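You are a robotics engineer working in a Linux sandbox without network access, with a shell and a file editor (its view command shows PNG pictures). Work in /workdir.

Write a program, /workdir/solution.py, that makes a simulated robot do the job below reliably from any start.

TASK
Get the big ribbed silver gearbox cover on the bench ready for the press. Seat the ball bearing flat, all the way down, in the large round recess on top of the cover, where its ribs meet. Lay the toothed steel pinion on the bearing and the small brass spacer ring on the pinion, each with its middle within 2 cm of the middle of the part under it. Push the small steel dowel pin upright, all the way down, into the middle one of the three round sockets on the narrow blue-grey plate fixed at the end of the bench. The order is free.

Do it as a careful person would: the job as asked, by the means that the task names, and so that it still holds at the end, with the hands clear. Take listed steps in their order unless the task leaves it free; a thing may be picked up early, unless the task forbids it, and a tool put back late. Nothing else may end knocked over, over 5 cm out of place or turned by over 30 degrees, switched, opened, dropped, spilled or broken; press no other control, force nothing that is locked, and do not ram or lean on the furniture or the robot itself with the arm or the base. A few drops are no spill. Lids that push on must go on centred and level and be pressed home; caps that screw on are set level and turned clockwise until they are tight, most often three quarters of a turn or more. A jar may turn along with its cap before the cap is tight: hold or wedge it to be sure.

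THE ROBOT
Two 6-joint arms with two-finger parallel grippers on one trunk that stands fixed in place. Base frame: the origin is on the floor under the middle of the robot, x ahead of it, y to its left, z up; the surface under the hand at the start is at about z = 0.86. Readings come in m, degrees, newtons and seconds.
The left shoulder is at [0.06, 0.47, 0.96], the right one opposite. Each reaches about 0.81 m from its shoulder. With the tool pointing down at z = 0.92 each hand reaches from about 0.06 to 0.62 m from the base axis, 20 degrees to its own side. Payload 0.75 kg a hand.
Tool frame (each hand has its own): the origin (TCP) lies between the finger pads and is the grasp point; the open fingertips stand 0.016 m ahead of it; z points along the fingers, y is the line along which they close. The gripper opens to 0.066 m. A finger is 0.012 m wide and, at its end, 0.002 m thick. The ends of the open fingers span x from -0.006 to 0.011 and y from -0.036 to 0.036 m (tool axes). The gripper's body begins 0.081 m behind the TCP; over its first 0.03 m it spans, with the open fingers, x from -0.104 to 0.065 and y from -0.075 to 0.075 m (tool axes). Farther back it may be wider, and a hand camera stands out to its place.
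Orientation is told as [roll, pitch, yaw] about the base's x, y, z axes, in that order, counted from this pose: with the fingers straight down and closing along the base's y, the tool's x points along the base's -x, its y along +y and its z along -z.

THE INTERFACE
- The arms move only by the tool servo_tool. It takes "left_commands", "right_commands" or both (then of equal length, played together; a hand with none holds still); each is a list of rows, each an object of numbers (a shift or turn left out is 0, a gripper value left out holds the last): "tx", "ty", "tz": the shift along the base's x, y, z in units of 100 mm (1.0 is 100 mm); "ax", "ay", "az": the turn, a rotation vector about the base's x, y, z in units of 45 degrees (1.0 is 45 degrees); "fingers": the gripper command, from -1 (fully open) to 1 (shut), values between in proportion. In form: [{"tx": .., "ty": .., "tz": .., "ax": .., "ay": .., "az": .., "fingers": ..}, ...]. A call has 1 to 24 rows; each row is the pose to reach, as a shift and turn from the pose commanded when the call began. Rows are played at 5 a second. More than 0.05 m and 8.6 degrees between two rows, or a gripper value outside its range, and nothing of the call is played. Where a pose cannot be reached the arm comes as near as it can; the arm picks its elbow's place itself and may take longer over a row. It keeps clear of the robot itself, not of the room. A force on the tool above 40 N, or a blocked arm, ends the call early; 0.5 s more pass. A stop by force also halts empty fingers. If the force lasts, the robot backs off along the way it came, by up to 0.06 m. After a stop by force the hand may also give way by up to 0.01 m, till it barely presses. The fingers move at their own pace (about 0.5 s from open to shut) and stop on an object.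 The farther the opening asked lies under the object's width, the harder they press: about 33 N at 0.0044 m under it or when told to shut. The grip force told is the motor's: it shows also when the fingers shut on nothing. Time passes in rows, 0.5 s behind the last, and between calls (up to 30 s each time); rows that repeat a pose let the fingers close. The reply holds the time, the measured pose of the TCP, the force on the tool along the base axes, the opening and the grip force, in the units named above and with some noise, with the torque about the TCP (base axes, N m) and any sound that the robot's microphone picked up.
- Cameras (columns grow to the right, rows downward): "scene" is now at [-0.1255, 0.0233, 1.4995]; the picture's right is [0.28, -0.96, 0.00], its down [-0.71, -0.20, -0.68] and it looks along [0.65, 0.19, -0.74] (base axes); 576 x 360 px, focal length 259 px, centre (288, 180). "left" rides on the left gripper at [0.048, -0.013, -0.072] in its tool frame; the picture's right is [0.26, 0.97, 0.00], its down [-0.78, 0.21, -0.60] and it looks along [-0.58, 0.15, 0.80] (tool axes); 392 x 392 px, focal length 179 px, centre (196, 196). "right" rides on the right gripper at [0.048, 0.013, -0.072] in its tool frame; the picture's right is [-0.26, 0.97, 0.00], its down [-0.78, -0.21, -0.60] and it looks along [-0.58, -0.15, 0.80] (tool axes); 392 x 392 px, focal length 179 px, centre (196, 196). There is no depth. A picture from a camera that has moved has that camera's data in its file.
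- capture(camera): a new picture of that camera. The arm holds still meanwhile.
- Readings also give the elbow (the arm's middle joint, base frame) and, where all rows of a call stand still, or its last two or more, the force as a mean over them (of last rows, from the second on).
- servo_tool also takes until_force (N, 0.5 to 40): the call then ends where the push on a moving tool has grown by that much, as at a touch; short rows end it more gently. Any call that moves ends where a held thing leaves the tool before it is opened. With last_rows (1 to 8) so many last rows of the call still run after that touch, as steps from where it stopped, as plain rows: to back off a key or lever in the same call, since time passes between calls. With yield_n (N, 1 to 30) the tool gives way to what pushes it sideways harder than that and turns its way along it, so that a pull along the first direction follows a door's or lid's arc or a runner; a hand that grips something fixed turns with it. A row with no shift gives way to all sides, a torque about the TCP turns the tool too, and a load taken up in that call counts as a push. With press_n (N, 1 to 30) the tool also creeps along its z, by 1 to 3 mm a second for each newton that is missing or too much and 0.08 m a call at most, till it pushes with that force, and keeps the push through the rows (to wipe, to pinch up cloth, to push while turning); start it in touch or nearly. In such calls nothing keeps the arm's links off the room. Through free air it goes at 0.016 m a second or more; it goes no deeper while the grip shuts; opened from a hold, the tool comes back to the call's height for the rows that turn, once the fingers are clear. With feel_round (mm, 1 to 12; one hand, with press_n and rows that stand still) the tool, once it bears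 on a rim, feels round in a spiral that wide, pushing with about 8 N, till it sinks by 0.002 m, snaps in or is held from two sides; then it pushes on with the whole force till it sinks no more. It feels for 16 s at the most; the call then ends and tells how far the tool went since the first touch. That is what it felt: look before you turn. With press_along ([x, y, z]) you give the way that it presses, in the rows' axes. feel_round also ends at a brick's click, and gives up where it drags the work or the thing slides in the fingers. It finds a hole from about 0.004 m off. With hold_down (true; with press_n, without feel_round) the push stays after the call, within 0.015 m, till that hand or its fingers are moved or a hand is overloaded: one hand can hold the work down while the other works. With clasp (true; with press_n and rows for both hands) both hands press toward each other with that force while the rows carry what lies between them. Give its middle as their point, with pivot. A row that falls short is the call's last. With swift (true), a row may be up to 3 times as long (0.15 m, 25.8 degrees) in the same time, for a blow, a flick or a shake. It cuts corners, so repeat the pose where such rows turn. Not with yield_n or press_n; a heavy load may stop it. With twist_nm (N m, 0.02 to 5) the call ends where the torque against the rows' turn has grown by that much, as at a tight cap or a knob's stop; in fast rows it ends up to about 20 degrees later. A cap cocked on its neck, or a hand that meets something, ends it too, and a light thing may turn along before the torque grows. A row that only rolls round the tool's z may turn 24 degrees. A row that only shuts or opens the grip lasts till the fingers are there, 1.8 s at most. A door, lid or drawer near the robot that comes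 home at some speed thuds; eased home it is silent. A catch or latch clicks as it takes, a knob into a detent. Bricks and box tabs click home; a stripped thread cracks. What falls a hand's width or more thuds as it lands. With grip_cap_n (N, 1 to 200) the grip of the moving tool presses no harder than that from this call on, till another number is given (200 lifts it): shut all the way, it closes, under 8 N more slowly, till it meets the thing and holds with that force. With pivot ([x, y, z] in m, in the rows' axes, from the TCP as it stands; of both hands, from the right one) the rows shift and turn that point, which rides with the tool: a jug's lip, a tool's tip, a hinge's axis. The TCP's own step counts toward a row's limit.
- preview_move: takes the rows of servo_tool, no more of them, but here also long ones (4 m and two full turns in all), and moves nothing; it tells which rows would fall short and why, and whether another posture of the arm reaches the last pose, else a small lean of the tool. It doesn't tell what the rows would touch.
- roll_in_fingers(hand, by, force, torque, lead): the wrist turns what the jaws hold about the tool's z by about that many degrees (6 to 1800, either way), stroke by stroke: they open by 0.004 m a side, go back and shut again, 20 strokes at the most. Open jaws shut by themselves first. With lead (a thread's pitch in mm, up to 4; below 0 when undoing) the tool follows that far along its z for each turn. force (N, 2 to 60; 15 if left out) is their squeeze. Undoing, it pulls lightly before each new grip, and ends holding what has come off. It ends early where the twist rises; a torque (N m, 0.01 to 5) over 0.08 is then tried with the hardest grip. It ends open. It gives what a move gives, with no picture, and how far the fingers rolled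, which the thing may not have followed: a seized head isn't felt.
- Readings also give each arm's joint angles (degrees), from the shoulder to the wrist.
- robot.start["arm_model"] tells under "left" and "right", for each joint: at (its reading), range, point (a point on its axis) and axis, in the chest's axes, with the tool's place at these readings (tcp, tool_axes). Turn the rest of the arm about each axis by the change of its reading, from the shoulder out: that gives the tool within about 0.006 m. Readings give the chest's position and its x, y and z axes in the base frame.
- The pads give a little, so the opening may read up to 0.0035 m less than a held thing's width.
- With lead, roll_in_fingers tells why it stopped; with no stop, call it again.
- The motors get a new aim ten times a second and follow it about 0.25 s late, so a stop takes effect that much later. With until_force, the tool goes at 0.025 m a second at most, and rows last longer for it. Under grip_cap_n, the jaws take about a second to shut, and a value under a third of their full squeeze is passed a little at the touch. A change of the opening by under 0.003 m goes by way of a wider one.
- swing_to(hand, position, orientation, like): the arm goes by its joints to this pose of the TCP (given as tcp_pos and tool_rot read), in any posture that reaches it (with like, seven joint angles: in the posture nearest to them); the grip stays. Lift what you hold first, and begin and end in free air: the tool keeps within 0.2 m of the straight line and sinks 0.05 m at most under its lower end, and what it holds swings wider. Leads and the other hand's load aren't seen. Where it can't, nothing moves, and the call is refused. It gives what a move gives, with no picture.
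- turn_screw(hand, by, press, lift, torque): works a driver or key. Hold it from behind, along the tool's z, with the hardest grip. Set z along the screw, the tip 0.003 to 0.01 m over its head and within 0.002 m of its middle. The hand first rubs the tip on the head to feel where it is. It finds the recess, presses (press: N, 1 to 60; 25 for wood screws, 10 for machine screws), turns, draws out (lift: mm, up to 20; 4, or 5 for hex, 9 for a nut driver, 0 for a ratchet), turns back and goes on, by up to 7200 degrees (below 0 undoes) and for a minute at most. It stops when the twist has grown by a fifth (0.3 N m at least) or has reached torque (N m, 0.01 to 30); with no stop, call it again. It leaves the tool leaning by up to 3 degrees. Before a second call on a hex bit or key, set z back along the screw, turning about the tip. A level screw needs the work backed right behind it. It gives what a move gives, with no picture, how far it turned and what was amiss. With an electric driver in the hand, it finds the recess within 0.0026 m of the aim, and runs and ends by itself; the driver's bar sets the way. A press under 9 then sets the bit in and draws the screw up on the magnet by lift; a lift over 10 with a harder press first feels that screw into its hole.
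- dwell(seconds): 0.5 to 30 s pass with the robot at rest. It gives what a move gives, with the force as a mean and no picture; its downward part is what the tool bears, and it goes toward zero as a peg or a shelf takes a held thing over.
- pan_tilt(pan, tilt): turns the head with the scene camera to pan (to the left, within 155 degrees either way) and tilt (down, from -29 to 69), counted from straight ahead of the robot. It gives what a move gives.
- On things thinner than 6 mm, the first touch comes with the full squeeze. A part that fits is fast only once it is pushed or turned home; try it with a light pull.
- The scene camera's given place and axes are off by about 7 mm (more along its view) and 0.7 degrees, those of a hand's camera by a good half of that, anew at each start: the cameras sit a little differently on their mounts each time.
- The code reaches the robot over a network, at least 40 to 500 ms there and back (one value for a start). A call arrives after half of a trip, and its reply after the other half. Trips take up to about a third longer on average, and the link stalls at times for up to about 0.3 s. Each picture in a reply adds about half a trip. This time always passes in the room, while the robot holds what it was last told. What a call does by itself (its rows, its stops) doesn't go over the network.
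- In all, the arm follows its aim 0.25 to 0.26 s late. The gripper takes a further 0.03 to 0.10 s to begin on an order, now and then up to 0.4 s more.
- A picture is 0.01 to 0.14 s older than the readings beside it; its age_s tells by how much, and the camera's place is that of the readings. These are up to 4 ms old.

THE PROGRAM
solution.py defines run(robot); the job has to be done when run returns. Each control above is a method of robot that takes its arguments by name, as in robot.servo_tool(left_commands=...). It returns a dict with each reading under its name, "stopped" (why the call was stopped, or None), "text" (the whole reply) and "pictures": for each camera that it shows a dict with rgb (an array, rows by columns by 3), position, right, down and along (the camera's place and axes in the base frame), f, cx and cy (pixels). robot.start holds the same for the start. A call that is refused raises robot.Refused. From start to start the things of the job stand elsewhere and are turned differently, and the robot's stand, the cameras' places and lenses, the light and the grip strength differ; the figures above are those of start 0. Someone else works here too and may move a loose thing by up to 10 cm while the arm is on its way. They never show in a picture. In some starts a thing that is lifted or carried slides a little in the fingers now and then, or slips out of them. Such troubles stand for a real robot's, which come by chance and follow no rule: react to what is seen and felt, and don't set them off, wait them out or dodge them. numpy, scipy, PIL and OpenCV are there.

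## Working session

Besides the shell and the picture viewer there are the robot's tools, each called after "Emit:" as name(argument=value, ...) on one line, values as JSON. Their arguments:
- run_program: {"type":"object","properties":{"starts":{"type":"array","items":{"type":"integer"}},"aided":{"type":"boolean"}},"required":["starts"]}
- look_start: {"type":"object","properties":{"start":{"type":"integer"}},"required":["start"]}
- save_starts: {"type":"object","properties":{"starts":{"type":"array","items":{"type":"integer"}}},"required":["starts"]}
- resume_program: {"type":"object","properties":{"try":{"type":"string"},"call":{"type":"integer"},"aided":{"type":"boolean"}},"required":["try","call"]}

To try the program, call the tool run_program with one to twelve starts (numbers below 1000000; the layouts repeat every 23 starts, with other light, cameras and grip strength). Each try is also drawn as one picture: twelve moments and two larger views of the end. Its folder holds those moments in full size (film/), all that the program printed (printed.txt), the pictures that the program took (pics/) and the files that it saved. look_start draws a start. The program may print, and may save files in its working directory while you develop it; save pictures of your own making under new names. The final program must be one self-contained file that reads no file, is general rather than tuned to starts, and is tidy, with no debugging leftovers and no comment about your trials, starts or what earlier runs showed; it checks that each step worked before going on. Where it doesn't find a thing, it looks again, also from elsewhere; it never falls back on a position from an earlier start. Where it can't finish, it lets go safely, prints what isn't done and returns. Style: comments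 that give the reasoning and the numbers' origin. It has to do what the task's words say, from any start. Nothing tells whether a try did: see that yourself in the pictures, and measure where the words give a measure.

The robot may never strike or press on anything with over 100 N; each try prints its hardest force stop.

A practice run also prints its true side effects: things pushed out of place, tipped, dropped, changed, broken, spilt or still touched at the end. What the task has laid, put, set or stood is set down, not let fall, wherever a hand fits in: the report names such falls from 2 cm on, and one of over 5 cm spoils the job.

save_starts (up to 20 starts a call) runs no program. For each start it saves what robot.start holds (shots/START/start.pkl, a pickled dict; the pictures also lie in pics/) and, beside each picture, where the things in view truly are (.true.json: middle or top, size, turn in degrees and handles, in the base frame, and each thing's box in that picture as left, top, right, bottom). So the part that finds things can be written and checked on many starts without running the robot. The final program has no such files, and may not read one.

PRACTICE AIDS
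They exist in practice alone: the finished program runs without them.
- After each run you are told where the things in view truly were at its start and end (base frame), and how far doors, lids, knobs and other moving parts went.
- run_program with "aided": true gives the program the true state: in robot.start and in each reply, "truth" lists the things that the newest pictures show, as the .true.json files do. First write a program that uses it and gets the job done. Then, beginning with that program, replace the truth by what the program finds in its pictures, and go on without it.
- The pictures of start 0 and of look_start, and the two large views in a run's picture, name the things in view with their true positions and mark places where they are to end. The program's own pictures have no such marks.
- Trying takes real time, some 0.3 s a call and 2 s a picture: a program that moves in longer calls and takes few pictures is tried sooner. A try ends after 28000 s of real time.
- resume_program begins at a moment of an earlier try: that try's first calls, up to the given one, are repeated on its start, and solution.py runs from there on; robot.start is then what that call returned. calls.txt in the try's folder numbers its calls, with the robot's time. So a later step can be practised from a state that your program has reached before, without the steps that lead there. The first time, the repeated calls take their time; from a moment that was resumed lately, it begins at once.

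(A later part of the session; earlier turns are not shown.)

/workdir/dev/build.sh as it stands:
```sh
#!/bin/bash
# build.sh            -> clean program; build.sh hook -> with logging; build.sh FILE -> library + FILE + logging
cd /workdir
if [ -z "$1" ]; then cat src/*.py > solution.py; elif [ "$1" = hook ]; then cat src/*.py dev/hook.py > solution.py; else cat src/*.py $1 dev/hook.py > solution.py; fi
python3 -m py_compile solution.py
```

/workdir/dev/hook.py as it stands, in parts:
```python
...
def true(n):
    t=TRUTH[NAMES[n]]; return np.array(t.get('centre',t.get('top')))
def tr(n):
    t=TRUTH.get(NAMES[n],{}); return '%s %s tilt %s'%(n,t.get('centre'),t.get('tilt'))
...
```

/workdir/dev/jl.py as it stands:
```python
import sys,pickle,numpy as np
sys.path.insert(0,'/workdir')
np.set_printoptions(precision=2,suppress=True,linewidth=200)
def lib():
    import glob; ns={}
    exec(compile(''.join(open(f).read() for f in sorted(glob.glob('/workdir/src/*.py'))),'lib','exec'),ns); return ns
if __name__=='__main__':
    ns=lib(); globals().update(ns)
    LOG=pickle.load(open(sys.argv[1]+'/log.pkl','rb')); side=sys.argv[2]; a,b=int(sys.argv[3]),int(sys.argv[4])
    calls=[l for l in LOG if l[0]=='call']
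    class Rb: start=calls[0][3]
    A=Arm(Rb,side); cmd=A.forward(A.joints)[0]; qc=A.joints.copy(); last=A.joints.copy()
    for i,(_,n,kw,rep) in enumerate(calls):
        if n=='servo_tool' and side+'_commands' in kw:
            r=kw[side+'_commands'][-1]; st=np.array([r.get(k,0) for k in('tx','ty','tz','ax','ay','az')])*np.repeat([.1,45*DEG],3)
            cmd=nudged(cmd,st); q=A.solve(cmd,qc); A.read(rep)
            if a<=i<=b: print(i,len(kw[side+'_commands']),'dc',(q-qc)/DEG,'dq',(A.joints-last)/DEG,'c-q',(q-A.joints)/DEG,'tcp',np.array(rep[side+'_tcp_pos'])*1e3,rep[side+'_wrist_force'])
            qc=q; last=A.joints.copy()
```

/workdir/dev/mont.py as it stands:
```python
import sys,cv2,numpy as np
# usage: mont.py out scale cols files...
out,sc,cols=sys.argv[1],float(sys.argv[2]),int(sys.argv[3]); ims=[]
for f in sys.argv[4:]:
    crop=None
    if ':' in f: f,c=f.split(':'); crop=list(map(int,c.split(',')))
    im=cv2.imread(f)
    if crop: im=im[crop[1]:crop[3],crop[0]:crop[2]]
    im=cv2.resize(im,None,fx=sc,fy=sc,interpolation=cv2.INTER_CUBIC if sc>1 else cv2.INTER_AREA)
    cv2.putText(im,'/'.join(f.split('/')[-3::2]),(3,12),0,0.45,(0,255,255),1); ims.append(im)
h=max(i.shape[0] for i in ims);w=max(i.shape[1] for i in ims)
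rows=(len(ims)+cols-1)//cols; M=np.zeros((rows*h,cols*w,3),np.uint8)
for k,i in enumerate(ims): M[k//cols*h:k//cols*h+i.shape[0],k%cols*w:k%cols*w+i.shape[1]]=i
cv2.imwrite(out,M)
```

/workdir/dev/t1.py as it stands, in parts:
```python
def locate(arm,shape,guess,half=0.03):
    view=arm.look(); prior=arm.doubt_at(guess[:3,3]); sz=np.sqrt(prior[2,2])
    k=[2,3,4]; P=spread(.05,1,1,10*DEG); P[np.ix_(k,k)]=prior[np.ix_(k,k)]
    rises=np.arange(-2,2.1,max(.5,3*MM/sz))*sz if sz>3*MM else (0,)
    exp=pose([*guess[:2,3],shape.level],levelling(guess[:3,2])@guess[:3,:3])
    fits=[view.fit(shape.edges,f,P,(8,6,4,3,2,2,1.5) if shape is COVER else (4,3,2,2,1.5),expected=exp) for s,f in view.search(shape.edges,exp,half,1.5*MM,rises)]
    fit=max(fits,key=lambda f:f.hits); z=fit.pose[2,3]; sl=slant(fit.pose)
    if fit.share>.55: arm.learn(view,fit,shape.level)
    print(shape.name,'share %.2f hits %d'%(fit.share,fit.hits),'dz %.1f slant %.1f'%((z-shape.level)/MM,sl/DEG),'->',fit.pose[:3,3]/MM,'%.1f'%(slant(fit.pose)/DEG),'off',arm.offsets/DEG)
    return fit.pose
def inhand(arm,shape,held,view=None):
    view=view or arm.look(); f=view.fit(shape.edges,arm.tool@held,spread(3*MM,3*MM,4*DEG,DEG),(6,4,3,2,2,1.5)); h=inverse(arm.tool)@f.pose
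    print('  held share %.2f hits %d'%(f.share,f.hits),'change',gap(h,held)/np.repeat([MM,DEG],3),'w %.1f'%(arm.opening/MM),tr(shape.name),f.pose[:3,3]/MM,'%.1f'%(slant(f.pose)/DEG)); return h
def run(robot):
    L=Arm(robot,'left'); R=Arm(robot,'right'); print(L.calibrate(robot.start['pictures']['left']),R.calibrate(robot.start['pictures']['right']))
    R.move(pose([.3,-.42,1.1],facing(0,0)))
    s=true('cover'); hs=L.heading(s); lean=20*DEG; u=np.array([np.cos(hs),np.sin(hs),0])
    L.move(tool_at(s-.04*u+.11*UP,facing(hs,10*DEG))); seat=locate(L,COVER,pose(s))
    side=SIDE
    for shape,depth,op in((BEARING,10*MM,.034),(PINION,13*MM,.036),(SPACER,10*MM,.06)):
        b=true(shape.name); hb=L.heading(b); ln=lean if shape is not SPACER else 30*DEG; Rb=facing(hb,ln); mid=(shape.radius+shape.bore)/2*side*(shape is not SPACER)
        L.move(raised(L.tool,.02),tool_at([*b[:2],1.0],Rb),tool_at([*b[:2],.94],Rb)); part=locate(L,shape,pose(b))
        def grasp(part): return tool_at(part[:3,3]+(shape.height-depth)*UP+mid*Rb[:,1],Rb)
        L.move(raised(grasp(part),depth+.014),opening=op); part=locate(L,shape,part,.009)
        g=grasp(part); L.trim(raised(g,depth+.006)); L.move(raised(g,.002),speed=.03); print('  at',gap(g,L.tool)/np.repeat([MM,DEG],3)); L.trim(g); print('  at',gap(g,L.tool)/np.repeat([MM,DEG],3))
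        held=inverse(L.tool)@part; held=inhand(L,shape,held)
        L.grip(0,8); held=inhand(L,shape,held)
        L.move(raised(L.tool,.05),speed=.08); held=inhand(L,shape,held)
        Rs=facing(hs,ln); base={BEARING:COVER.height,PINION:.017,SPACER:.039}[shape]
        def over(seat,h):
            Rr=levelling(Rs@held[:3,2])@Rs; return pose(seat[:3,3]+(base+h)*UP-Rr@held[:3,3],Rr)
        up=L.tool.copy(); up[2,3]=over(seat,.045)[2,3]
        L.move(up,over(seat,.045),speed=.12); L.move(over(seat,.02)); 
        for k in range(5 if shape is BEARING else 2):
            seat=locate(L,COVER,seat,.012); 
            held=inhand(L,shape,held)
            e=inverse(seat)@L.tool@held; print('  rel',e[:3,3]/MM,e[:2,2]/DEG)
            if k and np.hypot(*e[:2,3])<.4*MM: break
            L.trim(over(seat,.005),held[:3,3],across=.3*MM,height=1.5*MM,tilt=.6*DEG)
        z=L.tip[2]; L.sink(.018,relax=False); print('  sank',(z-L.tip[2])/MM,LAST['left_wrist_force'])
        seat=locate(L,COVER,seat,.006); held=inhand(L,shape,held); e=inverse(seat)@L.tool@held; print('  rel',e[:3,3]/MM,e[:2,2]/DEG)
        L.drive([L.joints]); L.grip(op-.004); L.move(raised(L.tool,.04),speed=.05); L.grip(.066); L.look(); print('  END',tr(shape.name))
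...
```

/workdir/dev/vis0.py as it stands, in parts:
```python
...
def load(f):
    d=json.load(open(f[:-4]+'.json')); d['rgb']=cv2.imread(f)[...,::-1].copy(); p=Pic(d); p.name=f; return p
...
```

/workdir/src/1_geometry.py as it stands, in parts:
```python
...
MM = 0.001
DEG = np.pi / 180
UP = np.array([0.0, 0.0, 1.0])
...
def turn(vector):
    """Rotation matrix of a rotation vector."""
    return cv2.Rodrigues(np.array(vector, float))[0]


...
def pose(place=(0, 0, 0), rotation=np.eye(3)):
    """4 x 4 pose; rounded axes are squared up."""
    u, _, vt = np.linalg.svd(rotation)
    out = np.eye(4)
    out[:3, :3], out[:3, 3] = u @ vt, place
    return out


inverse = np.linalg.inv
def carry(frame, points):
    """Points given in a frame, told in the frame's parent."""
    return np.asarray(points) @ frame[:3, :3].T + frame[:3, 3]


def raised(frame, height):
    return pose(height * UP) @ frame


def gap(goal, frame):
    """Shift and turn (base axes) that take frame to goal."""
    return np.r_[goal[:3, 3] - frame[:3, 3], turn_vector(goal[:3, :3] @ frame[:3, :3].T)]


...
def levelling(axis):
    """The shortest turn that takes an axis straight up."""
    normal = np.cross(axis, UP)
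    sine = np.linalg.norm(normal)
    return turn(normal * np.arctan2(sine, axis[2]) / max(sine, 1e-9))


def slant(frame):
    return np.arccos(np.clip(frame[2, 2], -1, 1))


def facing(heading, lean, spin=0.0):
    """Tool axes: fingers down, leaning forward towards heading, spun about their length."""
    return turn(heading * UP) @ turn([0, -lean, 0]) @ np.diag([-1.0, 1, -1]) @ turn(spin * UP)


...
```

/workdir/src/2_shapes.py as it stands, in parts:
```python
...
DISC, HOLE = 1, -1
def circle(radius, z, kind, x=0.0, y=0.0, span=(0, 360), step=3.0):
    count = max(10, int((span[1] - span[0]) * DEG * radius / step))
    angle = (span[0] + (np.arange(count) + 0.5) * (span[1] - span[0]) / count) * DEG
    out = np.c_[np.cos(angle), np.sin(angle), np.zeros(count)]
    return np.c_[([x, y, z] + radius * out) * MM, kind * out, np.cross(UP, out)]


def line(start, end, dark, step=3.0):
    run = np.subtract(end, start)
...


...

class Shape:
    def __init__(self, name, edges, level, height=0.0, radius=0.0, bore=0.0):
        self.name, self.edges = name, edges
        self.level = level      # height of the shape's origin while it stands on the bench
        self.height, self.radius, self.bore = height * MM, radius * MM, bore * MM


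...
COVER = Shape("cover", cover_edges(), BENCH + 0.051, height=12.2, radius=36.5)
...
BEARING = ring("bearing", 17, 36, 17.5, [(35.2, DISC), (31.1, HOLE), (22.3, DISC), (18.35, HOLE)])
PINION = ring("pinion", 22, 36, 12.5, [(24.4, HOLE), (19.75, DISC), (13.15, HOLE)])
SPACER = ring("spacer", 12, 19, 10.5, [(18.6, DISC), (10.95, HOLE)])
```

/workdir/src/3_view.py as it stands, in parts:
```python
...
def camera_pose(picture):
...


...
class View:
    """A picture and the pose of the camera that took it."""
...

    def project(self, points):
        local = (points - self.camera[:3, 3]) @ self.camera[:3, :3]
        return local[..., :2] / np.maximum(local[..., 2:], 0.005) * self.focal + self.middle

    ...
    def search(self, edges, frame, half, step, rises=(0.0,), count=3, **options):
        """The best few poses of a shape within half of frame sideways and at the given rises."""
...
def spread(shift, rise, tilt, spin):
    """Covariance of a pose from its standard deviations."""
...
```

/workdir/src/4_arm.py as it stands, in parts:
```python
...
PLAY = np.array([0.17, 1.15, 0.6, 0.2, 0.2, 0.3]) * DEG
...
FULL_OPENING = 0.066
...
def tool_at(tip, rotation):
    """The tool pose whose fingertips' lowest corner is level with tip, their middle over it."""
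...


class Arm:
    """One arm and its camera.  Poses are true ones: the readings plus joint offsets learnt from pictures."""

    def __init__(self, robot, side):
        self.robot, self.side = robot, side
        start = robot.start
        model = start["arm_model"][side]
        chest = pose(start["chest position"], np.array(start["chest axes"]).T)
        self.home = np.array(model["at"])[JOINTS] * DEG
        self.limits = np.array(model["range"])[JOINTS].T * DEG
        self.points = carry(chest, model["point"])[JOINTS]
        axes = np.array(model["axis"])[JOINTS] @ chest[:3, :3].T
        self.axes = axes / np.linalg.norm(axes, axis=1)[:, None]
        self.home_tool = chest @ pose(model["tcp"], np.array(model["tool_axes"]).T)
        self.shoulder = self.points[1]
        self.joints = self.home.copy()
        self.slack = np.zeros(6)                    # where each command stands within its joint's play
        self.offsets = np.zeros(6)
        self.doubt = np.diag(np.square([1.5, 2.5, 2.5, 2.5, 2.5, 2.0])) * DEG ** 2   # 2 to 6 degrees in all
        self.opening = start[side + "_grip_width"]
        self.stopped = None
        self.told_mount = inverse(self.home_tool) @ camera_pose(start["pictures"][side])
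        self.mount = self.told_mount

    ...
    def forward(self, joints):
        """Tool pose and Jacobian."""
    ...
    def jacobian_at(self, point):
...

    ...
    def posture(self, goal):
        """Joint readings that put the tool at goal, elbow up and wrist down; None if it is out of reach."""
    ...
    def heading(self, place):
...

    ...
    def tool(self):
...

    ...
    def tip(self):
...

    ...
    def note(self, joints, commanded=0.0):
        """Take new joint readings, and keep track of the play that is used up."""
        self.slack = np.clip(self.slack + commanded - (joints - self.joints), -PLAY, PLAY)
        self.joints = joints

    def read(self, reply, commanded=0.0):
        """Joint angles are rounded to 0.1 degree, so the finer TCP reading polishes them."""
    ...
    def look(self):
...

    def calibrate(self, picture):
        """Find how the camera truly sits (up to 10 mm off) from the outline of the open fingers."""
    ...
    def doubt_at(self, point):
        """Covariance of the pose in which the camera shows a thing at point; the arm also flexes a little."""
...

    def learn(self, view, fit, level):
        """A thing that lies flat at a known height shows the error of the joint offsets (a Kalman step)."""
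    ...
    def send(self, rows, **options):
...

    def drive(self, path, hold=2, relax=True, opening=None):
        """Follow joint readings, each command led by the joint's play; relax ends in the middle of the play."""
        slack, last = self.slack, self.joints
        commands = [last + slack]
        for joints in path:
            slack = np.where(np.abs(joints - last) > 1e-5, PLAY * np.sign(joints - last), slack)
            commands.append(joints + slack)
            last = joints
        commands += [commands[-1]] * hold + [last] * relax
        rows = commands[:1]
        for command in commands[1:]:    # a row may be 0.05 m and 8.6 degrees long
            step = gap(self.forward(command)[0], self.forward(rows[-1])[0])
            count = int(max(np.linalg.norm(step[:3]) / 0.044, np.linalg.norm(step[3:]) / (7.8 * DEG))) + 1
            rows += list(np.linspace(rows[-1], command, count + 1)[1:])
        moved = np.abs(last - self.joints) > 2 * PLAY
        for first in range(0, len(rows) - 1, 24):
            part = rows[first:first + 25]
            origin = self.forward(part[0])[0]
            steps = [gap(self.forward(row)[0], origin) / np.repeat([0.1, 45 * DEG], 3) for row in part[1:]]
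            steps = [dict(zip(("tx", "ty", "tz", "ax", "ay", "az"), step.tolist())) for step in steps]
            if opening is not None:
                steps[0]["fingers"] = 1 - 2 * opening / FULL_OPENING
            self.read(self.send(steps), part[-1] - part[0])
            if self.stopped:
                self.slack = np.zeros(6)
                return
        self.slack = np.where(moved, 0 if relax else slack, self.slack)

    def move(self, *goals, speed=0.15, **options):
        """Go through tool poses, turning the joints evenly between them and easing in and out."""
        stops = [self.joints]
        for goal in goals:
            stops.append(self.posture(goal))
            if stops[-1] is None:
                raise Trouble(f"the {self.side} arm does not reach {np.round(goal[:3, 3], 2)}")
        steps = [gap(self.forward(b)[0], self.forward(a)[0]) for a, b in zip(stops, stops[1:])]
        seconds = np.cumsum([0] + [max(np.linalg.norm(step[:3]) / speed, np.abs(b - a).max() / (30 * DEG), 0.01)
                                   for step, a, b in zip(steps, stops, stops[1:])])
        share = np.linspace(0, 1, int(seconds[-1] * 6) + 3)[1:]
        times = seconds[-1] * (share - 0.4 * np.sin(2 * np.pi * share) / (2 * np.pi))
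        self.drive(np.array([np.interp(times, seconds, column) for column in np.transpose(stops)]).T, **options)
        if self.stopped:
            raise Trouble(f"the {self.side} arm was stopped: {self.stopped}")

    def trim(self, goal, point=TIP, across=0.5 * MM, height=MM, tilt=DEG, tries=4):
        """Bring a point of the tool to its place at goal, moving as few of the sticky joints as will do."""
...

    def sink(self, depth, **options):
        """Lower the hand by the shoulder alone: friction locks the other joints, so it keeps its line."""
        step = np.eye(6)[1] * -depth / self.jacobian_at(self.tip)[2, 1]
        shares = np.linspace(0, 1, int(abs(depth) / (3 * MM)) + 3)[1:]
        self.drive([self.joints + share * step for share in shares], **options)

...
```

```bash
cd /workdir; python3 - <<'E'
import re
s=open('src/4_arm.py').read()
s=s.replace('''        """Take new joint readings, and keep track of the play that is used up."""
        self.slack = np.clip(self.slack + commanded - (joints - self.joints), -PLAY, PLAY)
''','''        """Take new joint readings, and keep track of how far the commands lead them."""
        self.slack = self.slack + commanded - (joints - self.joints)
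''')
s=s.replace("# where each command stands within its joint's play","# each command's lead, from the middle of its joint's play")
old=s[s.index("    def drive("):s.index("    def move(")]
new='''    def drive(self, path, hold=2, press=False):
        """Follow joint readings, each command led by its joint's play, and end in the middle of the play.

        With press the commands stay where they got to, so the tool goes on pushing at what it met.
        """
        slack, last = self.slack, self.joints
        commands = [last + slack]
        for joints in path:
            slack = np.where(np.abs(joints - last) > 1e-5, PLAY * np.sign(joints - last), slack)
            commands.append(joints + slack)
            last = joints
        commands += [commands[-1]] * hold + [last] * (not press)
        rows = commands[:1]
        for command in commands[1:]:    # a row may be 0.05 m and 8.6 degrees long
            step = gap(self.forward(command)[0], self.forward(rows[-1])[0])
            count = int(max(np.linalg.norm(step[:3]) / 0.044, np.linalg.norm(step[3:]) / (7.8 * DEG))) + 1
            rows += list(np.linspace(rows[-1], command, count + 1)[1:])
        driven = np.abs(last - self.joints) > 1e-5
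        for first in range(0, len(rows) - 1, 24):
            part = rows[first:first + 25]
            origin = self.forward(part[0])[0]
            steps = [gap(self.forward(row)[0], origin) / np.repeat([0.1, 45 * DEG], 3) for row in part[1:]]
            steps = [dict(zip(("tx", "ty", "tz", "ax", "ay", "az"), step.tolist())) for step in steps]
            self.read(self.send(steps), part[-1] - part[0])
            if self.stopped:
                self.slack = np.zeros(6)
                return
        if not press:   # a driven joint stood at the end of its play, wherever sag had put that
            self.slack[driven] = 0

'''
s=s.replace(old,new)
s=s[:s.index("    def sink(")]+'''    def sink(self, depth):
        """Push the hand down by the shoulder alone: friction locks the other joints, so it keeps its line."""
        step = np.eye(6)[1] * -depth / self.jacobian_at(self.tip)[2, 1]
        shares = np.linspace(0, 1, int(abs(depth) / (3 * MM)) + 3)[1:]
        self.drive([self.joints + share * step for share in shares], press=True)

    def ease(self):
        """Stop pushing, without moving."""
        self.drive([], hold=1)

    def grip(self, opening, rows=5):
        self.read(self.send([{"fingers": 1 - 2 * opening / FULL_OPENING}] * rows))


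'''
open('src/4_arm.py','w').write(s)
s=open('src/3_view.py').read()
s=s.replace('''    def project(self''','''    def hide(self, shape, frame):
        """Leave what a round part covers out of later fits."""
        hull = np.vstack([circle(shape.radius / MM + 1, z, DISC)[:, :3] for z in (0, shape.height / MM)])
        pixels = np.clip(self.project(carry(frame, hull)), -2000, 2000).astype(np.int32)
        self.hidden |= cv2.fillConvexPoly(np.zeros(self.hidden.shape, np.uint8), cv2.convexHull(pixels), 1) > 0

    def project(self''',1)
open('src/3_view.py','w').write(s)
E
cat > dev/t2.py <<'E'
D6=np.repeat([MM,DEG],3)
def locate(arm,shape,guess,half=0.03,view=None,level=None):
    level=shape.level if level is None else level
    view=view or arm.look(); prior=arm.doubt_at(guess[:3,3]); sz=np.sqrt(prior[2,2])
    k=[2,3,4]; P=spread(.05,1,1,10*DEG); P[np.ix_(k,k)]=prior[np.ix_(k,k)]
    rises=np.arange(-2,2.1,max(.5,3*MM/sz))*sz if sz>3*MM else (0,)
    exp=pose([*guess[:2,3],level],levelling(guess[:3,2])@guess[:3,:3])
    fits=[view.fit(shape.edges,f,P,(8,6,4,3,2,2,1.5) if shape is COVER else (4,3,2,2,1.5),expected=exp) for s,f in view.search(shape.edges,exp,half,1.5*MM,rises)]
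    fit=max(fits,key=lambda f:f.hits); z=fit.pose[2,3]; sl=slant(fit.pose)
    if fit.share>.55: arm.learn(view,fit,level)
    print(shape.name,'share %.2f hits %d'%(fit.share,fit.hits),'dz %.1f slant %.1f'%((z-level)/MM,sl/DEG),'->',fit.pose[:3,3]/MM,'%.1f'%(slant(fit.pose)/DEG),'off',arm.offsets/DEG)
    return fit.pose
def inhand(arm,shape,held,view=None):
    view=view or arm.look(); f=view.fit(shape.edges,arm.tool@held,spread(3*MM,3*MM,4*DEG,DEG),(6,4,3,2,2,1.5)); f=view.fit(shape.edges,f.pose,spread(3*MM,3*MM,4*DEG,DEG)); h=inverse(arm.tool)@f.pose
    view.hide(shape,f.pose)
    print('  held share %.2f hits %d'%(f.share,f.hits),'change',gap(h,held)/D6,'w %.1f'%(arm.opening/MM),tr(shape.name),f.pose[:3,3]/MM,'%.1f'%(slant(f.pose)/DEG)); return h
def run(robot):
    L=Arm(robot,'left'); R=Arm(robot,'right'); print(L.calibrate(robot.start['pictures']['left']),R.calibrate(robot.start['pictures']['right']))
    R.move(pose([.3,-.42,1.1],facing(0,0)))
    s=true('cover'); hs=L.heading(s); lean=20*DEG; u=np.array([np.cos(hs),np.sin(hs),0])
    L.move(tool_at(s-.04*u+.11*UP,facing(hs,10*DEG))); seat=locate(L,COVER,pose(s))
    side=-1; stack=[]
    for shape,depth,op in((BEARING,10*MM,.034),(PINION,9*MM,.038),(SPACER,10*MM,.06)):
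        b=true(shape.name); hb=L.heading(b); ln={BEARING:lean,PINION:15*DEG,SPACER:25*DEG}[shape]; Rb=facing(hb,ln); mid=(shape.radius+shape.bore)/2*side*(shape is not SPACER)
        L.move(raised(L.tool,.02),tool_at([*b[:2],1.0],Rb),tool_at([*b[:2],.94],Rb)); part=locate(L,shape,pose(b))
        def grasp(part): return tool_at(part[:3,3]+(shape.height-depth)*UP+mid*Rb[:,1],Rb)
        L.grip(op,3); L.move(raised(grasp(part),depth+.014)); part=locate(L,shape,part,.009)
        g=grasp(part); L.trim(raised(g,depth+.006),across=MM,height=2*MM); L.move(raised(g,.002),speed=.03); print('  at',gap(g,L.tool)/D6); L.trim(g,across=MM); print('  at',gap(g,L.tool)/D6)
        held=inverse(L.tool)@part; held=inhand(L,shape,held)
        L.grip(0,8); held=inhand(L,shape,held)
        L.move(raised(L.tool,.05),speed=.08); held=inhand(L,shape,held)
        Rs=facing(hs,ln); base={BEARING:COVER.height,PINION:.017,SPACER:.039}[shape]
        def over(seat,h):
            Rr=levelling(Rs@held[:3,2])@Rs; c=seat[:3,3]+(base+h)*UP
            if shape is BEARING:
                w=-held[:3,3]*[0,1,0]; w=Rr@w/np.linalg.norm(w); Rr=turn(np.cross(w,UP)*5*DEG)@Rr; c=c+1.2*MM*w
            for extra in np.arange(0,30,2)*DEG:
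                Re=turn(-extra*Rs[:,1])@Rr; T=pose(c-Re@held[:3,3],Re)
                if L.posture(raised(T,.045-h)) is not None: return T
        up=L.tool.copy(); up[2,3]=over(seat,.045)[2,3]
        L.move(up,over(seat,.045),speed=.12); L.move(over(seat,.015))
        def both(seat,held):
            v=L.look(); held=inhand(L,shape,held,v)
            for sh,z in stack: v.hide(sh,raised(seat,z))
            seat=locate(L,COVER,seat,.012,v); e=inverse(seat)@L.tool@held; print('  rel',e[:3,3]/MM,e[:2,2]/DEG); return seat,held
        for k in range(5 if shape is BEARING else 2):
            seat,held=both(seat,held); goal=over(seat,.007); miss=gap(goal@held,L.tool@held); print('  miss',miss/D6)
            if k and np.hypot(*miss[:2])<.7*MM: break
            L.trim(goal,held[:3,3],across=.5*MM,height=2*MM,tilt=DEG)
        z=L.tip[2]; L.sink((L.tool@held)[2,3]-seat[2,3]-(0 if shape is BEARING else base)+.008); print('  sank',(z-L.tip[2])/MM,LAST['left_wrist_force'])
        seat,held=both(seat,held)
        L.ease(); L.grip(op-.004); L.move(raised(L.tool,.03),speed=.05); L.grip(.066); v=L.look(); print('  END',tr(shape.name))
        z={BEARING:0,PINION:.017,SPACER:.039}[shape]
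        f=v.fit(shape.edges,raised(seat,z),spread(3*MM,3*MM,4*DEG,DEG),(6,4,3,2,2,1.5)); v.hide(shape,f.pose); t=inverse(v.camera)@f.pose; seat=locate(L,COVER,seat,.006,v); e=inverse(seat)@v.camera@t; print('  final %.2f'%f.share,e[:3,3]/MM,e[:2,2]/DEG)
        stack.append((shape,z))
E
dev/build.sh dev/t2.py
```

```text
(no output)
```

Emit:
run_program(starts=[1], aided=true)

```text
start 1: the program ran to its end; ended at 163 s after 88 calls; force stops 0; side effects: none; picture: runs/008_start1/film.png
truly, at the start (base frame, m): ball bearing middle [0.322, 0.22, 0.868], turned 26.0 degrees; cover bearing seat top [0.57, 0.22, 0.911], turned -44.0 degrees; steel pinion middle [0.338, 0.368, 0.871], turned 29.0 degrees; twelve millimetre brass spacer middle [0.299, 0.039, 0.866], turned -108.0 degrees; dowel pin middle [0.445, -0.06, 0.866], turned -90.0 degrees; middle dowel socket top [0.63, -0.15, 0.868], turned -90.0 degrees; gearbox cover middle [0.575, 0.171, 0.895], turned -90.0 degrees; upper bench drawer middle [0.439, 0.147, 0.713], slid to 0.0 (shut 0.0, open 0.38); sponge middle [0.45, 0.55, 0.876]
truly, at the end (base frame, m): ball bearing middle [0.57, 0.22, 0.92], turned 47.0 degrees; cover bearing seat top [0.57, 0.22, 0.911], turned -44.0 degrees; steel pinion middle [0.569, 0.22, 0.94], turned 23.0 degrees; twelve millimetre brass spacer middle [0.57, 0.22, 0.957], turned -73.0 degrees; dowel pin middle [0.445, -0.06, 0.866], turned -90.0 degrees; middle dowel socket top [0.63, -0.15, 0.868], turned -90.0 degrees; gearbox cover middle [0.575, 0.171, 0.895], turned -90.0 degrees; upper bench drawer middle [0.439, 0.147, 0.713], slid to 0.0 (shut 0.0, open 0.38); sponge middle [0.45, 0.55, 0.876]; gauge plunger middle [0.75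, 0.58, 1.006], slid to -0.0 (shut 0.0, open 0.035)
truly, parts that move: upper bench drawer slides from 0 (shut) to 380 (open) mm: 0 at the start, 0 to 0 on the way, 0 at the end; gauge plunger slides from 0 (shut) to 35 (open) mm: -0 at the start, -0 to -0 on the way, -0 at the end; lower bench drawer slides from 0 (shut) to 380 (open) mm: 0 at the start, 0 to 0 on the way, 0 at the end
934. ] 0.8
cover share 0.88 hits 229 dz 0.3 slant 0.1 -> [561.7 219.1 911.1] 0.0 off [ 0.   0.2 -0.3  0.3  2.4  0. ]
  rel [-0.  -0.7 22.7] [-0.7  0.4]
  miss [0.  0.7 1.3 0.4 0.7 3.1]
  sank 6.960778943349899 [-9.9, 5.3, -1.5]
  held share 0.93 hits 90 change [ 0.   0.1 -0.1 -0.2  0.1  0. ] w 25.6 pinion [0.569, 0.22, 0.94] tilt 1 [560.3 219.3 928. ] 0.3
cover share 0.86 hits 223 dz -0.4 slant 0.1 -> [561.6 219.4 910.8] 0.0 off [ 0.   0.2 -0.3  0.3  2.4  0. ]
  rel [-1.3  0.1 17.4] [-0.2  0.2]
  END pinion [0.569, 0.22, 0.94] tilt 0
cover share 0.91 hits 348 dz -0.3 slant 0.1 -> [561.3 219.4 910.8] 0.1 off [ 0.   0.2 -0.3  0.3  2.5  0. ]
  final 0.98 [-1.4 -0.3 16.7] [0.6 0.3]
spacer share 0.98 hits 90 dz -0.4 slant 0.0 -> [290.4  39.9 859.8] 0.0 off [ 0.   0.2 -0.3  0.3  2.5  0.1]
spacer share 1.00 hits 92 dz -1.7 slant 0.1 -> [292.2  39.  859.5] 0.0 off [ 0.   0.1 -0.4  0.3  2.5  0.1]
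  at [-0.4 -1.5 -0.6 -0.2 -0.1  0.5]
  at [ 0.4  0.5 -0.1  0.2 -0.   0.4]
  held share 0.93 hits 86 change [-1.  -0.5  2.6  0.   0.  -0. ] w 59.6 spacer [0.299, 0.039, 0.866] tilt 0 [293.6  36.9 857.8] 0.1
  held share 0.91 hits 64 change [ 0.1  0.4 -0.   0.   0.2 -0. ] w 35.0 spacer [0.298, 0.038, 0.866] tilt 0 [292.6  36.4 857.6] 0.3
  held share 0.93 hits 64 change [ 0.2 -0.1 -0.2 -0.1  0.   0.1] w 35.0 spacer [0.299, 0.037, 0.914] tilt 0 [292.6  34.8 906.2] 0.7
  held share 0.93 hits 70 change [-0.2  0.1  0.2 -0.2 -0.3  0.1] w 35.0 spacer [0.565, 0.223, 0.969] tilt 1 [559.1 222.  961.8] 0.3
cover share 0.93 hits 224 dz 1.4 slant 0.2 -> [561.8 219.7 911.2] 0.0 off [ 0.   0.2 -0.3  0.3  2.6  0. ]
  rel [-2.9  2.5 49.5] [ 0.4 -0.2]
  miss [ 2.9 -2.5 -3.5 -0.2 -0.4  0.2]
  held share 0.95 hits 70 change [ 0.2 -0.  -0.3 -0.1  0.1  0. ] w 35.0 spacer [0.568, 0.221, 0.967] tilt 0 [561.4 220.  959.4] 0.1
cover share 0.87 hits 214 dz 0.3 slant 0.1 -> [561.7 219.5 911.1] 0.0 off [ 0.   0.2 -0.3  0.3  2.6 -0. ]
  rel [-0.3  0.5 48.1] [-0.1 -0.1]
  miss [ 0.3 -0.5 -2.1 -0.1  0.1  0.4]
  sank 10.004144092734313 [-12.8, 6.6, 2.6]
  held share 0.85 hits 64 change [ 0.1 -0.1 -0.   0.3  0.3 -0.1] w 34.9 spacer [0.569, 0.22, 0.957] tilt 1 [562.7 219.3 949. ] 0.9
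cover share 0.87 hits 239 dz -0.2 slant 0.1 -> [562.  219.6 911. ] 0.0 off [ 0.   0.2 -0.3  0.3  2.6 -0. ]
  rel [ 0.8 -0.3 38.2] [ 0.8 -0.4]
  END spacer [0.57, 0.22, 0.957] tilt 0
cover share 0.78 hits 372 dz 0.0 slant 0.1 -> [561.4 219.3 910.9] 0.0 off [ 0.   0.2 -0.3  0.3  2.6 -0. ]
  final 0.76 [ 1.3 -0.4 37.3] [ 0.7 -0.1]
```

```bash
cd /workdir; head -52 runs/008_start1/printed.txt | cut -c1-200
```

```text
True True
cover share 0.96 hits 762 dz 3.6 slant 2.6 -> [558.1 219.3 911.2] 0.0 off [ 0.  -0.3  0.7  0.5  2.2  0.1]
bearing share 0.94 hits 314 dz -3.1 slant 0.2 -> [314.8 218.1 859.6] 0.1 off [ 0.   0.3 -0.6  0.6  2.6 -0.4]
bearing share 0.89 hits 224 dz -0.2 slant 0.3 -> [315.7 218.8 860. ] 0.1 off [ 0.   0.2 -0.5  0.5  2.5  0.1]
  at [ 0.  -0.9 -1.9 -0.1 -0.  -0.3]
  at [-0.3  0.8 -0.5  0.2  0.   0.3]
  held share 0.77 hits 166 change [ 0.6 -0.2  0.1 -0.   0.1  0. ] w 34.0 bearing [0.322, 0.22, 0.868] tilt 0 [316.  218.7 859.8] 0.2
  held share 0.80 hits 168 change [ 1.  -1.3 -0.4  0.1 -0.3 -0. ] w 19.9 bearing [0.321, 0.22, 0.869] tilt 0 [314.6 218.8 860. ] 0.2
  held share 0.82 hits 181 change [-0.   0.  -0.1 -0.2 -0.2  0.1] w 19.9 bearing [0.322, 0.219, 0.919] tilt 0 [315.5 217.7 910.6] 0.3
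  held share 0.75 hits 155 change [-0.1 -0.1  0.   0.2 -0.2 -0. ] w 20.0 bearing [0.563, 0.221, 0.939] tilt 5 [555.1 219.2 930.7] 5.4
cover share 0.83 hits 200 dz 1.2 slant 0.2 -> [562.5 218.6 911.3] 0.1 off [ 0.   0.4 -0.6  0.4  2.5  0. ]
  rel [-6.9  0.7 18.5] [2.8 4.3]
  miss [ 6.3 -1.7  0.7 -0.1 -0.7 -0.2]
  held share 0.75 hits 161 change [ 0.   0.1  0.1 -0.1  0.   0.1] w 19.8 bearing [0.569, 0.22, 0.941] tilt 5 [562.3 217.9 931.5] 4.7
cover share 0.75 hits 182 dz 0.1 slant 0.1 -> [562.4 218.9 911. ] 0.1 off [ 0.   0.4 -0.6  0.4  2.5 -0.1]
  rel [-0.2 -0.8 20.5] [1.  4.5]
  miss [-0.4 -0.3 -1.3  0.   1.2 -0.2]
  sank 11.657266015999367 [1.2, 0.5, 14.0]
  held share 0.79 hits 159 change [ 0.1 -0.2 -0.1  0.1  0.1 -0.1] w 19.8 bearing [0.57, 0.22, 0.93] tilt 5 [562.5 218.4 919.8] 4.7
cover share 0.77 hits 175 dz -0.7 slant 0.1 -> [563.2 219.2 910.7] 0.1 off [ 0.   0.3 -0.6  0.3  2.5 -0.1]
  rel [-0.7 -0.7  9.5] [1.9 4.2]
  END bearing [0.57, 0.22, 0.92] tilt 0
cover share 0.89 hits 327 dz 0.2 slant 0.1 -> [562.4 218.9 911. ] 0.0 off [ 0.   0.3 -0.6  0.4  2.5 -0. ]
  final 0.74 [-0.5 -0.2  0.1] [0.8 0.1]
pinion share 1.00 hits 179 dz 0.9 slant 0.0 -> [330.7 367.  860.2] 0.0 off [ 0.   0.2 -0.3  0.4  2.5 -0.1]
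pinion share 0.98 hits 119 dz 0.3 slant 0.1 -> [330.9 367.9 860.3] 0.1 off [ 0.   0.2 -0.3  0.3  2.4  0. ]
  at [ 1.1  1.4 -2.4  0.1 -0.2 -0.1]
  at [-0.2 -0.3 -0.2 -0.2 -0.5 -0.1]
  held share 0.90 hits 94 change [ 0.2 -0.3  0.1 -0.1  0.4  0. ] w 37.8 pinion [0.338, 0.368, 0.871] tilt 0 [331.2 367.8 860.3] 0.4
  held share 0.91 hits 88 change [ 1.  -0.6 -0.1  0.   0.1 -0. ] w 25.7 pinion [0.338, 0.367, 0.871] tilt 0 [330.8 367.1 860.6] 0.2
  held share 0.88 hits 92 change [-0.  -0.   0.1  0.  -0.  -0. ] w 25.7 pinion [0.34, 0.365, 0.921] tilt 1 [333.2 365.1 910.3] 0.2
  held share 0.95 hits 93 change [-0.5 -0.3  0.7  0.7 -2.  -0.2] w 25.6 pinion [0.572, 0.222, 0.946] tilt 1 [563.9 221.2 934. ] 1.2
cover share 0.84 hits 218 dz 0.4 slant 0.1 -> [561.8 219.4 911. ] 0.0 off [ 0.   0.2 -0.3  0.3  2.4  0. ]
  rel [ 2.   1.9 22.6] [-0.5  0.9]
  miss [-2.  -1.9  1.4  1.   0.5 -0.2]
  held share 0.97 hits 93 change [-0.1  0.1 -0.  -0.2 -0.1  0. ] w 25.6 pinion [0.57, 0.219, 0.946] tilt 1 [561.7 218.5 934. ] 0.8
cover share 0.88 hits 229 dz 0.3 slant 0.1 -> [561.7 219.1 911.1] 0.0 off [ 0.   0.2 -0.3  0.3  2.4  0. ]
  rel [-0.  -0.7 22.7] [-0.7  0.4]
  miss [0.  0.7 1.3 0.4 0.7 3.1]
  sank 6.960778943349899 [-9.9, 5.3, -1.5]
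  held share 0.93 hits 90 change [ 0.   0.1 -0.1 -0.2  0.1  0. ] w 25.6 pinion [0.569, 0.22, 0.94] tilt 1 [560.3 219.3 928. ] 0.3
cover share 0.86 hits 223 dz -0.4 slant 0.1 -> [561.6 219.4 910.8] 0.0 off [ 0.   0.2 -0.3  0.3  2.4  0. ]
  rel [-1.3  0.1 17.4] [-0.2  0.2]
  END pinion [0.569, 0.22, 0.94] tilt 0
cover share 0.91 hits 348 dz -0.3 slant 0.1 -> [561.3 219.4 910.8] 0.1 off [ 0.   0.2 -0.3  0.3  2.5  0. ]
  final 0.98 [-1.4 -0.3 16.7] [0.6 0.3]
spacer share 0.98 hits 90 dz -0.4 slant 0.0 -> [290.4  39.9 859.8] 0.0 off [ 0.   0.2 -0.3  0.3  2.5  0.1]
spacer share 1.00 hits 92 dz -1.7 slant 0.1 -> [292.2  39.  859.5] 0.0 off [ 0.   0.1 -0.4  0.3  2.5  0.1]
  at [-0.4 -1.5 -0.6 -0.2 -0.1  0.5]
  at [ 0.4  0.5 -0.1  0.2 -0.   0.4]
  held share 0.93 hits 86 change [-1.  -0.5  2.6  0.   0.  -0. ] w 59.6 spacer [0.299, 0.039, 0.866] tilt 0 [293.6  36.9 857.8] 0.1
  held share 0.91 hits 64 change [ 0.1  0.4 -0.   0.   0.2 -0. ] w 35.0 spacer [0.298, 0.038, 0.866] tilt 0 [292.6  36.4 857.6] 0.3
```

```bash
cd /workdir; ls runs/006_start1/pics/*.png runs/006_start3/pics/*right.png | tr '\n' ' '; sed -n 1,44p dev/x0.py | cut -c1-220
```

```text
runs/006_start1/pics/000_left.png runs/006_start1/pics/000_right.png runs/006_start1/pics/000_scene.png runs/006_start1/pics/005_scene.png runs/006_start1/pics/010_left.png runs/006_start1/pics/012_left.png runs/006_start1/pics/015_left.png runs/006_start1/pics/017_left.png runs/006_start1/pics/023_right.png runs/006_start1/pics/026_right.png runs/006_start1/pics/028_right.png runs/006_start1/pics/031_right.png runs/006_start1/pics/034_right.png runs/006_start1/pics/037_right.png runs/006_start1/pics/040_right.png runs/006_start1/pics/047_left.png runs/006_start1/pics/049_left.png runs/006_start1/pics/051_left.png runs/006_start1/pics/057_left.png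 runs/006_start1/pics/059_left.png runs/006_start1/pics/061_left.png runs/006_start1/pics/067_left.png runs/006_start1/pics/069_left.png runs/006_start1/pics/071_left.png runs/006_start3/pics/000_right.png runs/006_start3/pics/023_right.png runs/006_start3/pics/025_right.png runs/006_start3/pics/028_right.png runs/006_start3/pics/030_right.png runs/006_start3/pics/034_right.png runs/006_start3/pics/036_right.png runs/006_start3/pics/039_right.png import numpy as np, pickle, time
from scipy.spatial.transform import Rotation as Rot
R0=np.diag([-1.,1,-1])
def rot(v): return Rot.from_rotvec(v).as_matrix()
def rv(R): return Rot.from_matrix(R).as_rotvec()
def ori(az,tilt,spin=0):
    "tool leaning outward by tilt towards azimuth az, then spun about its own z"
    return rot([0,0,np.radians(az)])@rot([0,-np.radians(tilt),0])@R0@rot([0,0,np.radians(spin)])
class B:
    def __init__(s,robot):
        s.r=robot; s.last=robot.start; s.log=[]; s.truth={}; s.take(robot.start,'start')
    def take(s,rep,tag=''):
        s.last={**s.last,**rep}
        for t in rep.get('truth',[]) or []: s.truth[t['name']]=t
        s.log.append((tag,{**s.last,"pictures":rep.get("pictures",{}),"truth":rep.get("truth")})); return rep
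    def pose(s,h):
        return np.array(s.last[h+'_tcp_pos']),Rot.from_euler('xyz',s.last[h+'_tool_rot'],degrees=True).as_matrix()@R0
    def rel(s,h,dp,dr=(0,0,0),g=None,step=0.03,astep=7.5,hold=0,**kw):
        dp=np.array(dp,float);dr=np.array(dr,float)
        n=max(1,int(np.ceil(max(np.linalg.norm(dp)/step,np.degrees(np.linalg.norm(dr))/astep))))
        k=int(np.ceil(n/(24-hold))); n=int(np.ceil(n/k))
        for j in range(k):
            rows=[]
            for i in list(range(1,n+1))+[n]*hold:
                a=dp*i/n/k*10;b=np.degrees(dr)*i/n/k/45
                row=dict(tx=a[0],ty=a[1],tz=a[2],ax=b[0],ay=b[1],az=b[2])
                if g is not None: row['fingers']=g
                rows.append({k_:float(v) for k_,v in row.items()})
            rep=s.take(s.r.servo_tool(**{h+'_commands':rows},**kw),'servo')
            if rep['stopped']: print('STOP',rep['stopped']);break
        return rep
    def go(s,h,p,R=None,it=1,**kw):
        for i in range(it):
            p0,R1=s.pose(h)
            rep=s.rel(h,np.array(p)-p0,rv(R@R1.T) if R is not None else (0,0,0),**kw)
            p0,R1=s.pose(h)
            print(h,'err',np.round((p0-p)*1000,1),np.round(np.degrees(rv(R1@R.T)),1) if R is not None else '',rep[h+'_wrist_force'],rep[h+'_joint angles'])
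        return rep
    def cap(s,c,tag=''):
        return s.take(s.r.capture(camera=c),'cap '+tag)
    def save(s): pickle.dump(s.log,open('log.pkl','wb'))
    def T(s,n):
        t=s.truth[n]; return np.array(t.get('centre',t.get('top')))
def grip(w): return float(np.clip(1-2*w/0.066,-1,1))
```

```bash
cd /workdir; P=runs/006_start1/pics; Q=runs/006_start3/pics; python3 dev/mont.py v/a.png 1.1 4 $P/023_right.png $P/026_right.png $P/028_right.png $P/031_right.png $P/034_right.png $P/037_right.png $P/040_right.png $Q/023_right.png $Q/025_right.png $Q/028_right.png $Q/034_right.png $Q/039_right.png
```

```text
(no output)
```

View /workdir/v/a.png

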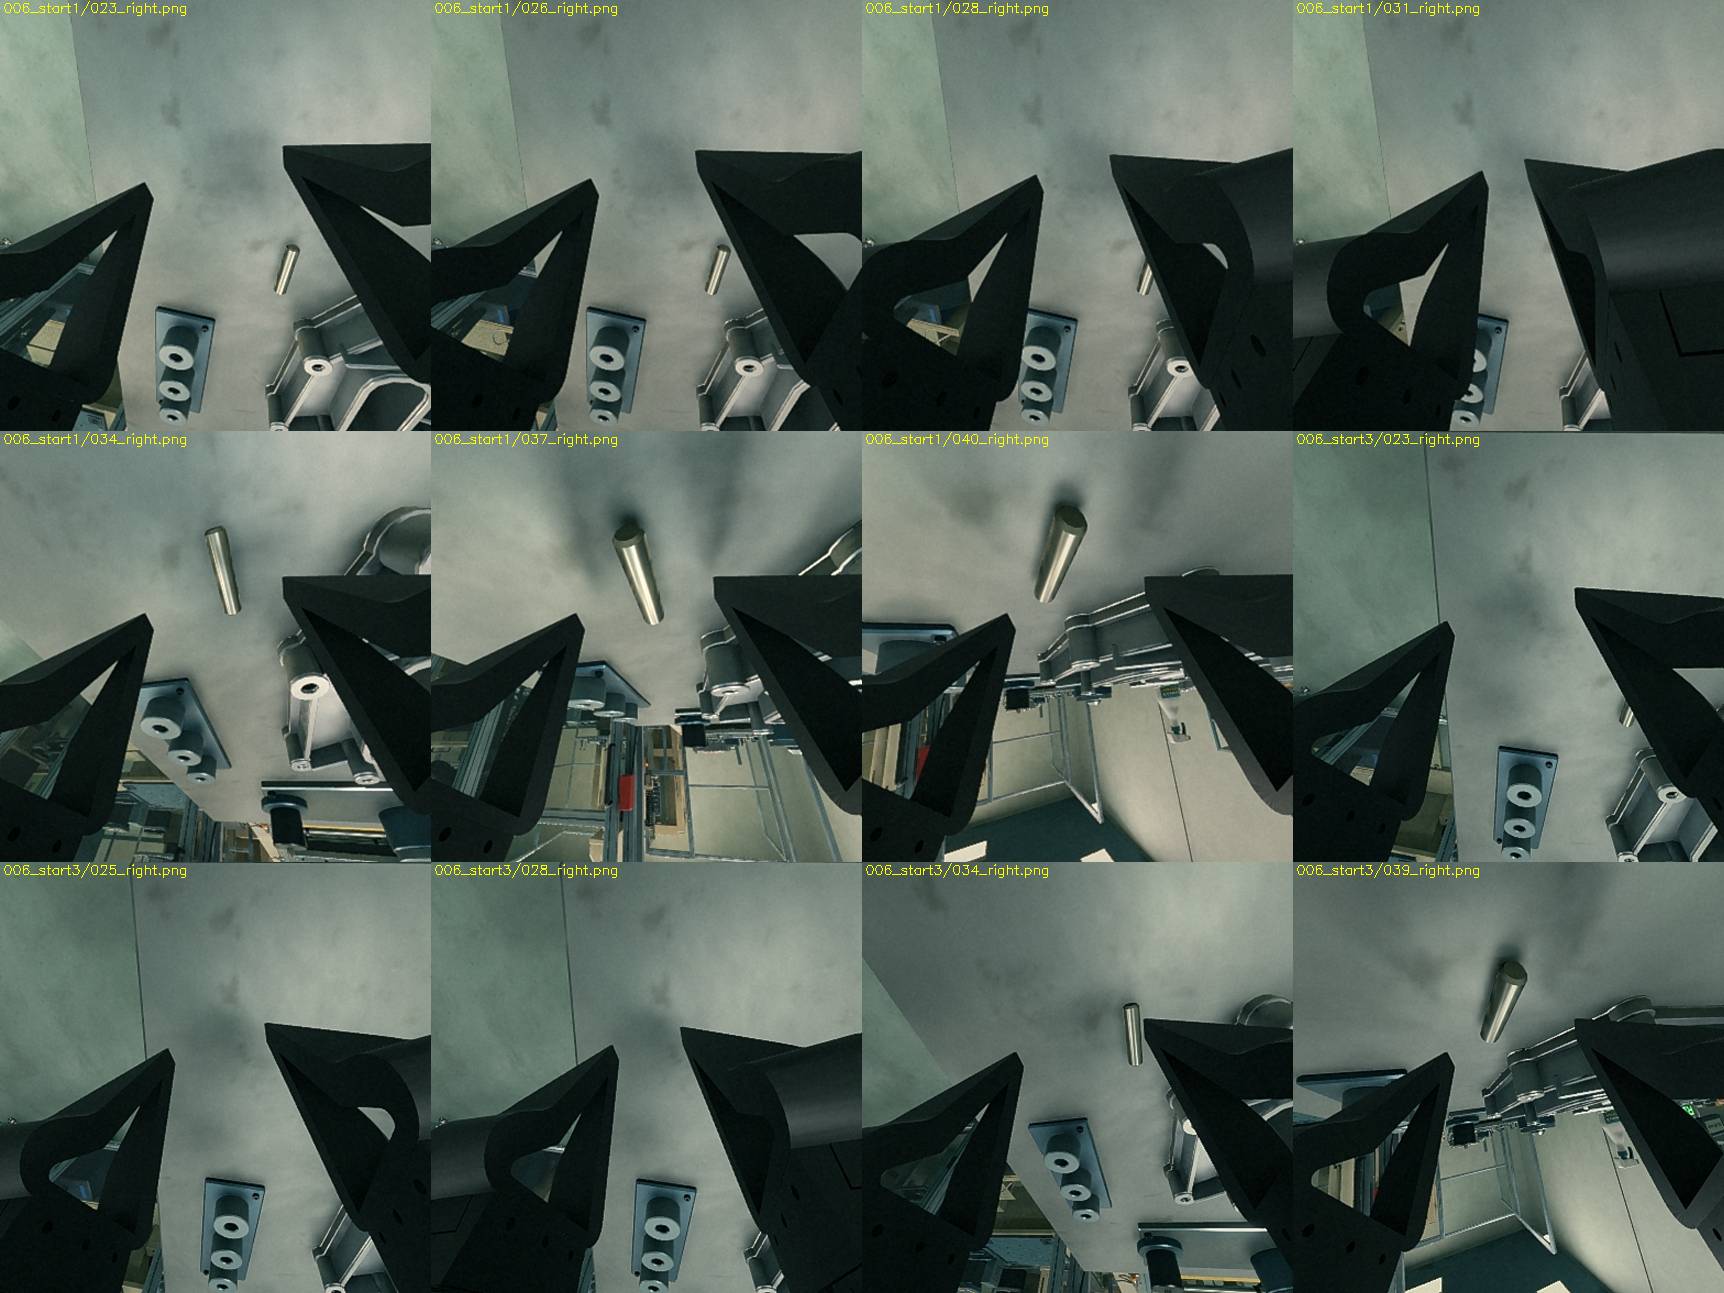

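```bash
cd /workdir; python3 - <<'E'
s=open('src/2_shapes.py').read()
s=s.replace('''class Shape:
''','''def pin_edges(eye):
    """Outline of the 12 x 50 mm pin (axis x, from its middle) as seen from eye; its flanks are dark."""
    eye = eye / MM
    distance = np.hypot(*eye[1:])
    towards = np.arctan2(eye[2], eye[1])
    graze = np.arccos(min(6 / distance, 1))
    edges = []
    for angle in (towards - graze, towards + graze):
        out = np.array([0, np.cos(angle), np.sin(angle)])
        edges.append(line(6 * out - [23, 0, 0], 6 * out + [23, 0, 0], -out, 1.5))
    for end in (1, -1):
        # An end that faces the eye shows the far half of its rim as outline, the other end the near half.
        angle = towards + np.pi * (end * eye[0] > 25) + np.linspace(-1, 1, 11)
        out = np.c_[np.zeros(11), np.cos(angle), np.sin(angle)]
        edges.append(np.c_[(5.7 * out + [24.5 * end, 0, 0]) * MM, -out - [end, 0, 0], np.cross([1, 0, 0], out)])
    return np.vstack(edges)


class Shape:
''',1)
open('src/2_shapes.py','w').write(s)
E
cat > dev/pt.py <<'E'
from jl import *
globals().update(lib())
import json,glob,time
def loadv(f,fingers=True):
    d=json.load(open(f[:-4]+'.json')); d['rgb']=cv2.imread(f)[...,::-1].copy(); return View(d,camera_pose(d),fingers)
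def draw(view,items,sc=3,crop=None):
    im=cv2.resize(view.rgb[...,::-1],None,fx=sc,fy=sc,interpolation=cv2.INTER_CUBIC)
    for edges,frame,col in items:
        for p in view.project(carry(frame,edges[:,:3])): 
            if np.abs(p).max()<3000: cv2.circle(im,(int((p[0]+.5)*sc),int((p[1]+.5)*sc)),1,col,-1)
    if crop is not None:
        c=np.clip(crop[:2],crop[2],np.array(view.grey.shape[::-1])-crop[2]).astype(int); h=crop[2]; im=im[(c[1]-h)*sc:(c[1]+h)*sc,(c[0]-h)*sc:(c[0]+h)*sc]
    return im
def grid(ims,cols):
    while len(ims)%cols: ims=ims+[np.zeros_like(ims[0])]
    return np.vstack([np.hstack(ims[i:i+cols]) for i in range(0,len(ims),cols)])
if __name__=='__main__':
    ims=[]
    for f,t in [('1/pics/023',(.445,-.06)),('1/pics/034',(.445,-.06)),('1/pics/037',(.445,-.06)),('1/pics/040',(.445,-.06)),('3/pics/034',None),('3/pics/039',None)]:
        v=loadv('runs/006_start%s_right.png'%f)
        if t is None: t=[x for x in json.load(open(glob.glob('shots/3/pics/*scene.true.json')[0])) if x['name']=='dowel pin'][0]['centre'][:2] if 0 else (.42,-.03)
        best=[]; t0=time.time()
        for yaw in np.arange(0,180,12)*DEG:
            fr=pose([*t,.866],turn(yaw*UP)); e=pin_edges(carry(inverse(fr),v.camera[:3,3]))
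            best+=v.search(e,fr,.05,1.5*MM,count=1,samples=50)
        best.sort(key=lambda b:-b[0]); fr=best[0][1]
        for k in range(2):
            e=pin_edges(carry(inverse(fr),v.camera[:3,3])); fit=v.fit(e,fr,spread(.01,.01,3*DEG,10*DEG)); fr=fit.pose
        print(f,np.array([b[0] for b in best[:5]]),fit.share,fr[:3,3]/MM,fr[:3,0],time.time()-t0)
        ims.append(draw(v,[(e,fr,(0,0,255))],5,(*v.project(fr[:3,3]),55)))
    cv2.imwrite('v/a.png',grid(ims,3))
E
cd /workdir; PYTHONPATH=dev python3 dev/pt.py
```

```text
Traceback (most recent call last):
  File "/workdir/dev/pt.py", line 2, in <module>
    globals().update(lib())
                     ~~~^^
  File "/workdir/dev/jl.py", line 6, in lib
    exec(compile(''.join(open(f).read() for f in sorted(glob.glob('/workdir/src/*.py'))),'lib','exec'),ns); return ns
    ~~~~^^^^^^^^^^^^^^^^^^^^^^^^^^^^^^^^^^^^^^^^^^^^^^^^^^^^^^^^^^^^^^^^^^^^^^^^^^^^^^^^^^^^^^^^^^^^^^^^^^
  File "lib", line 14, in <module>
ModuleNotFoundError: No module named 'cv2'
```

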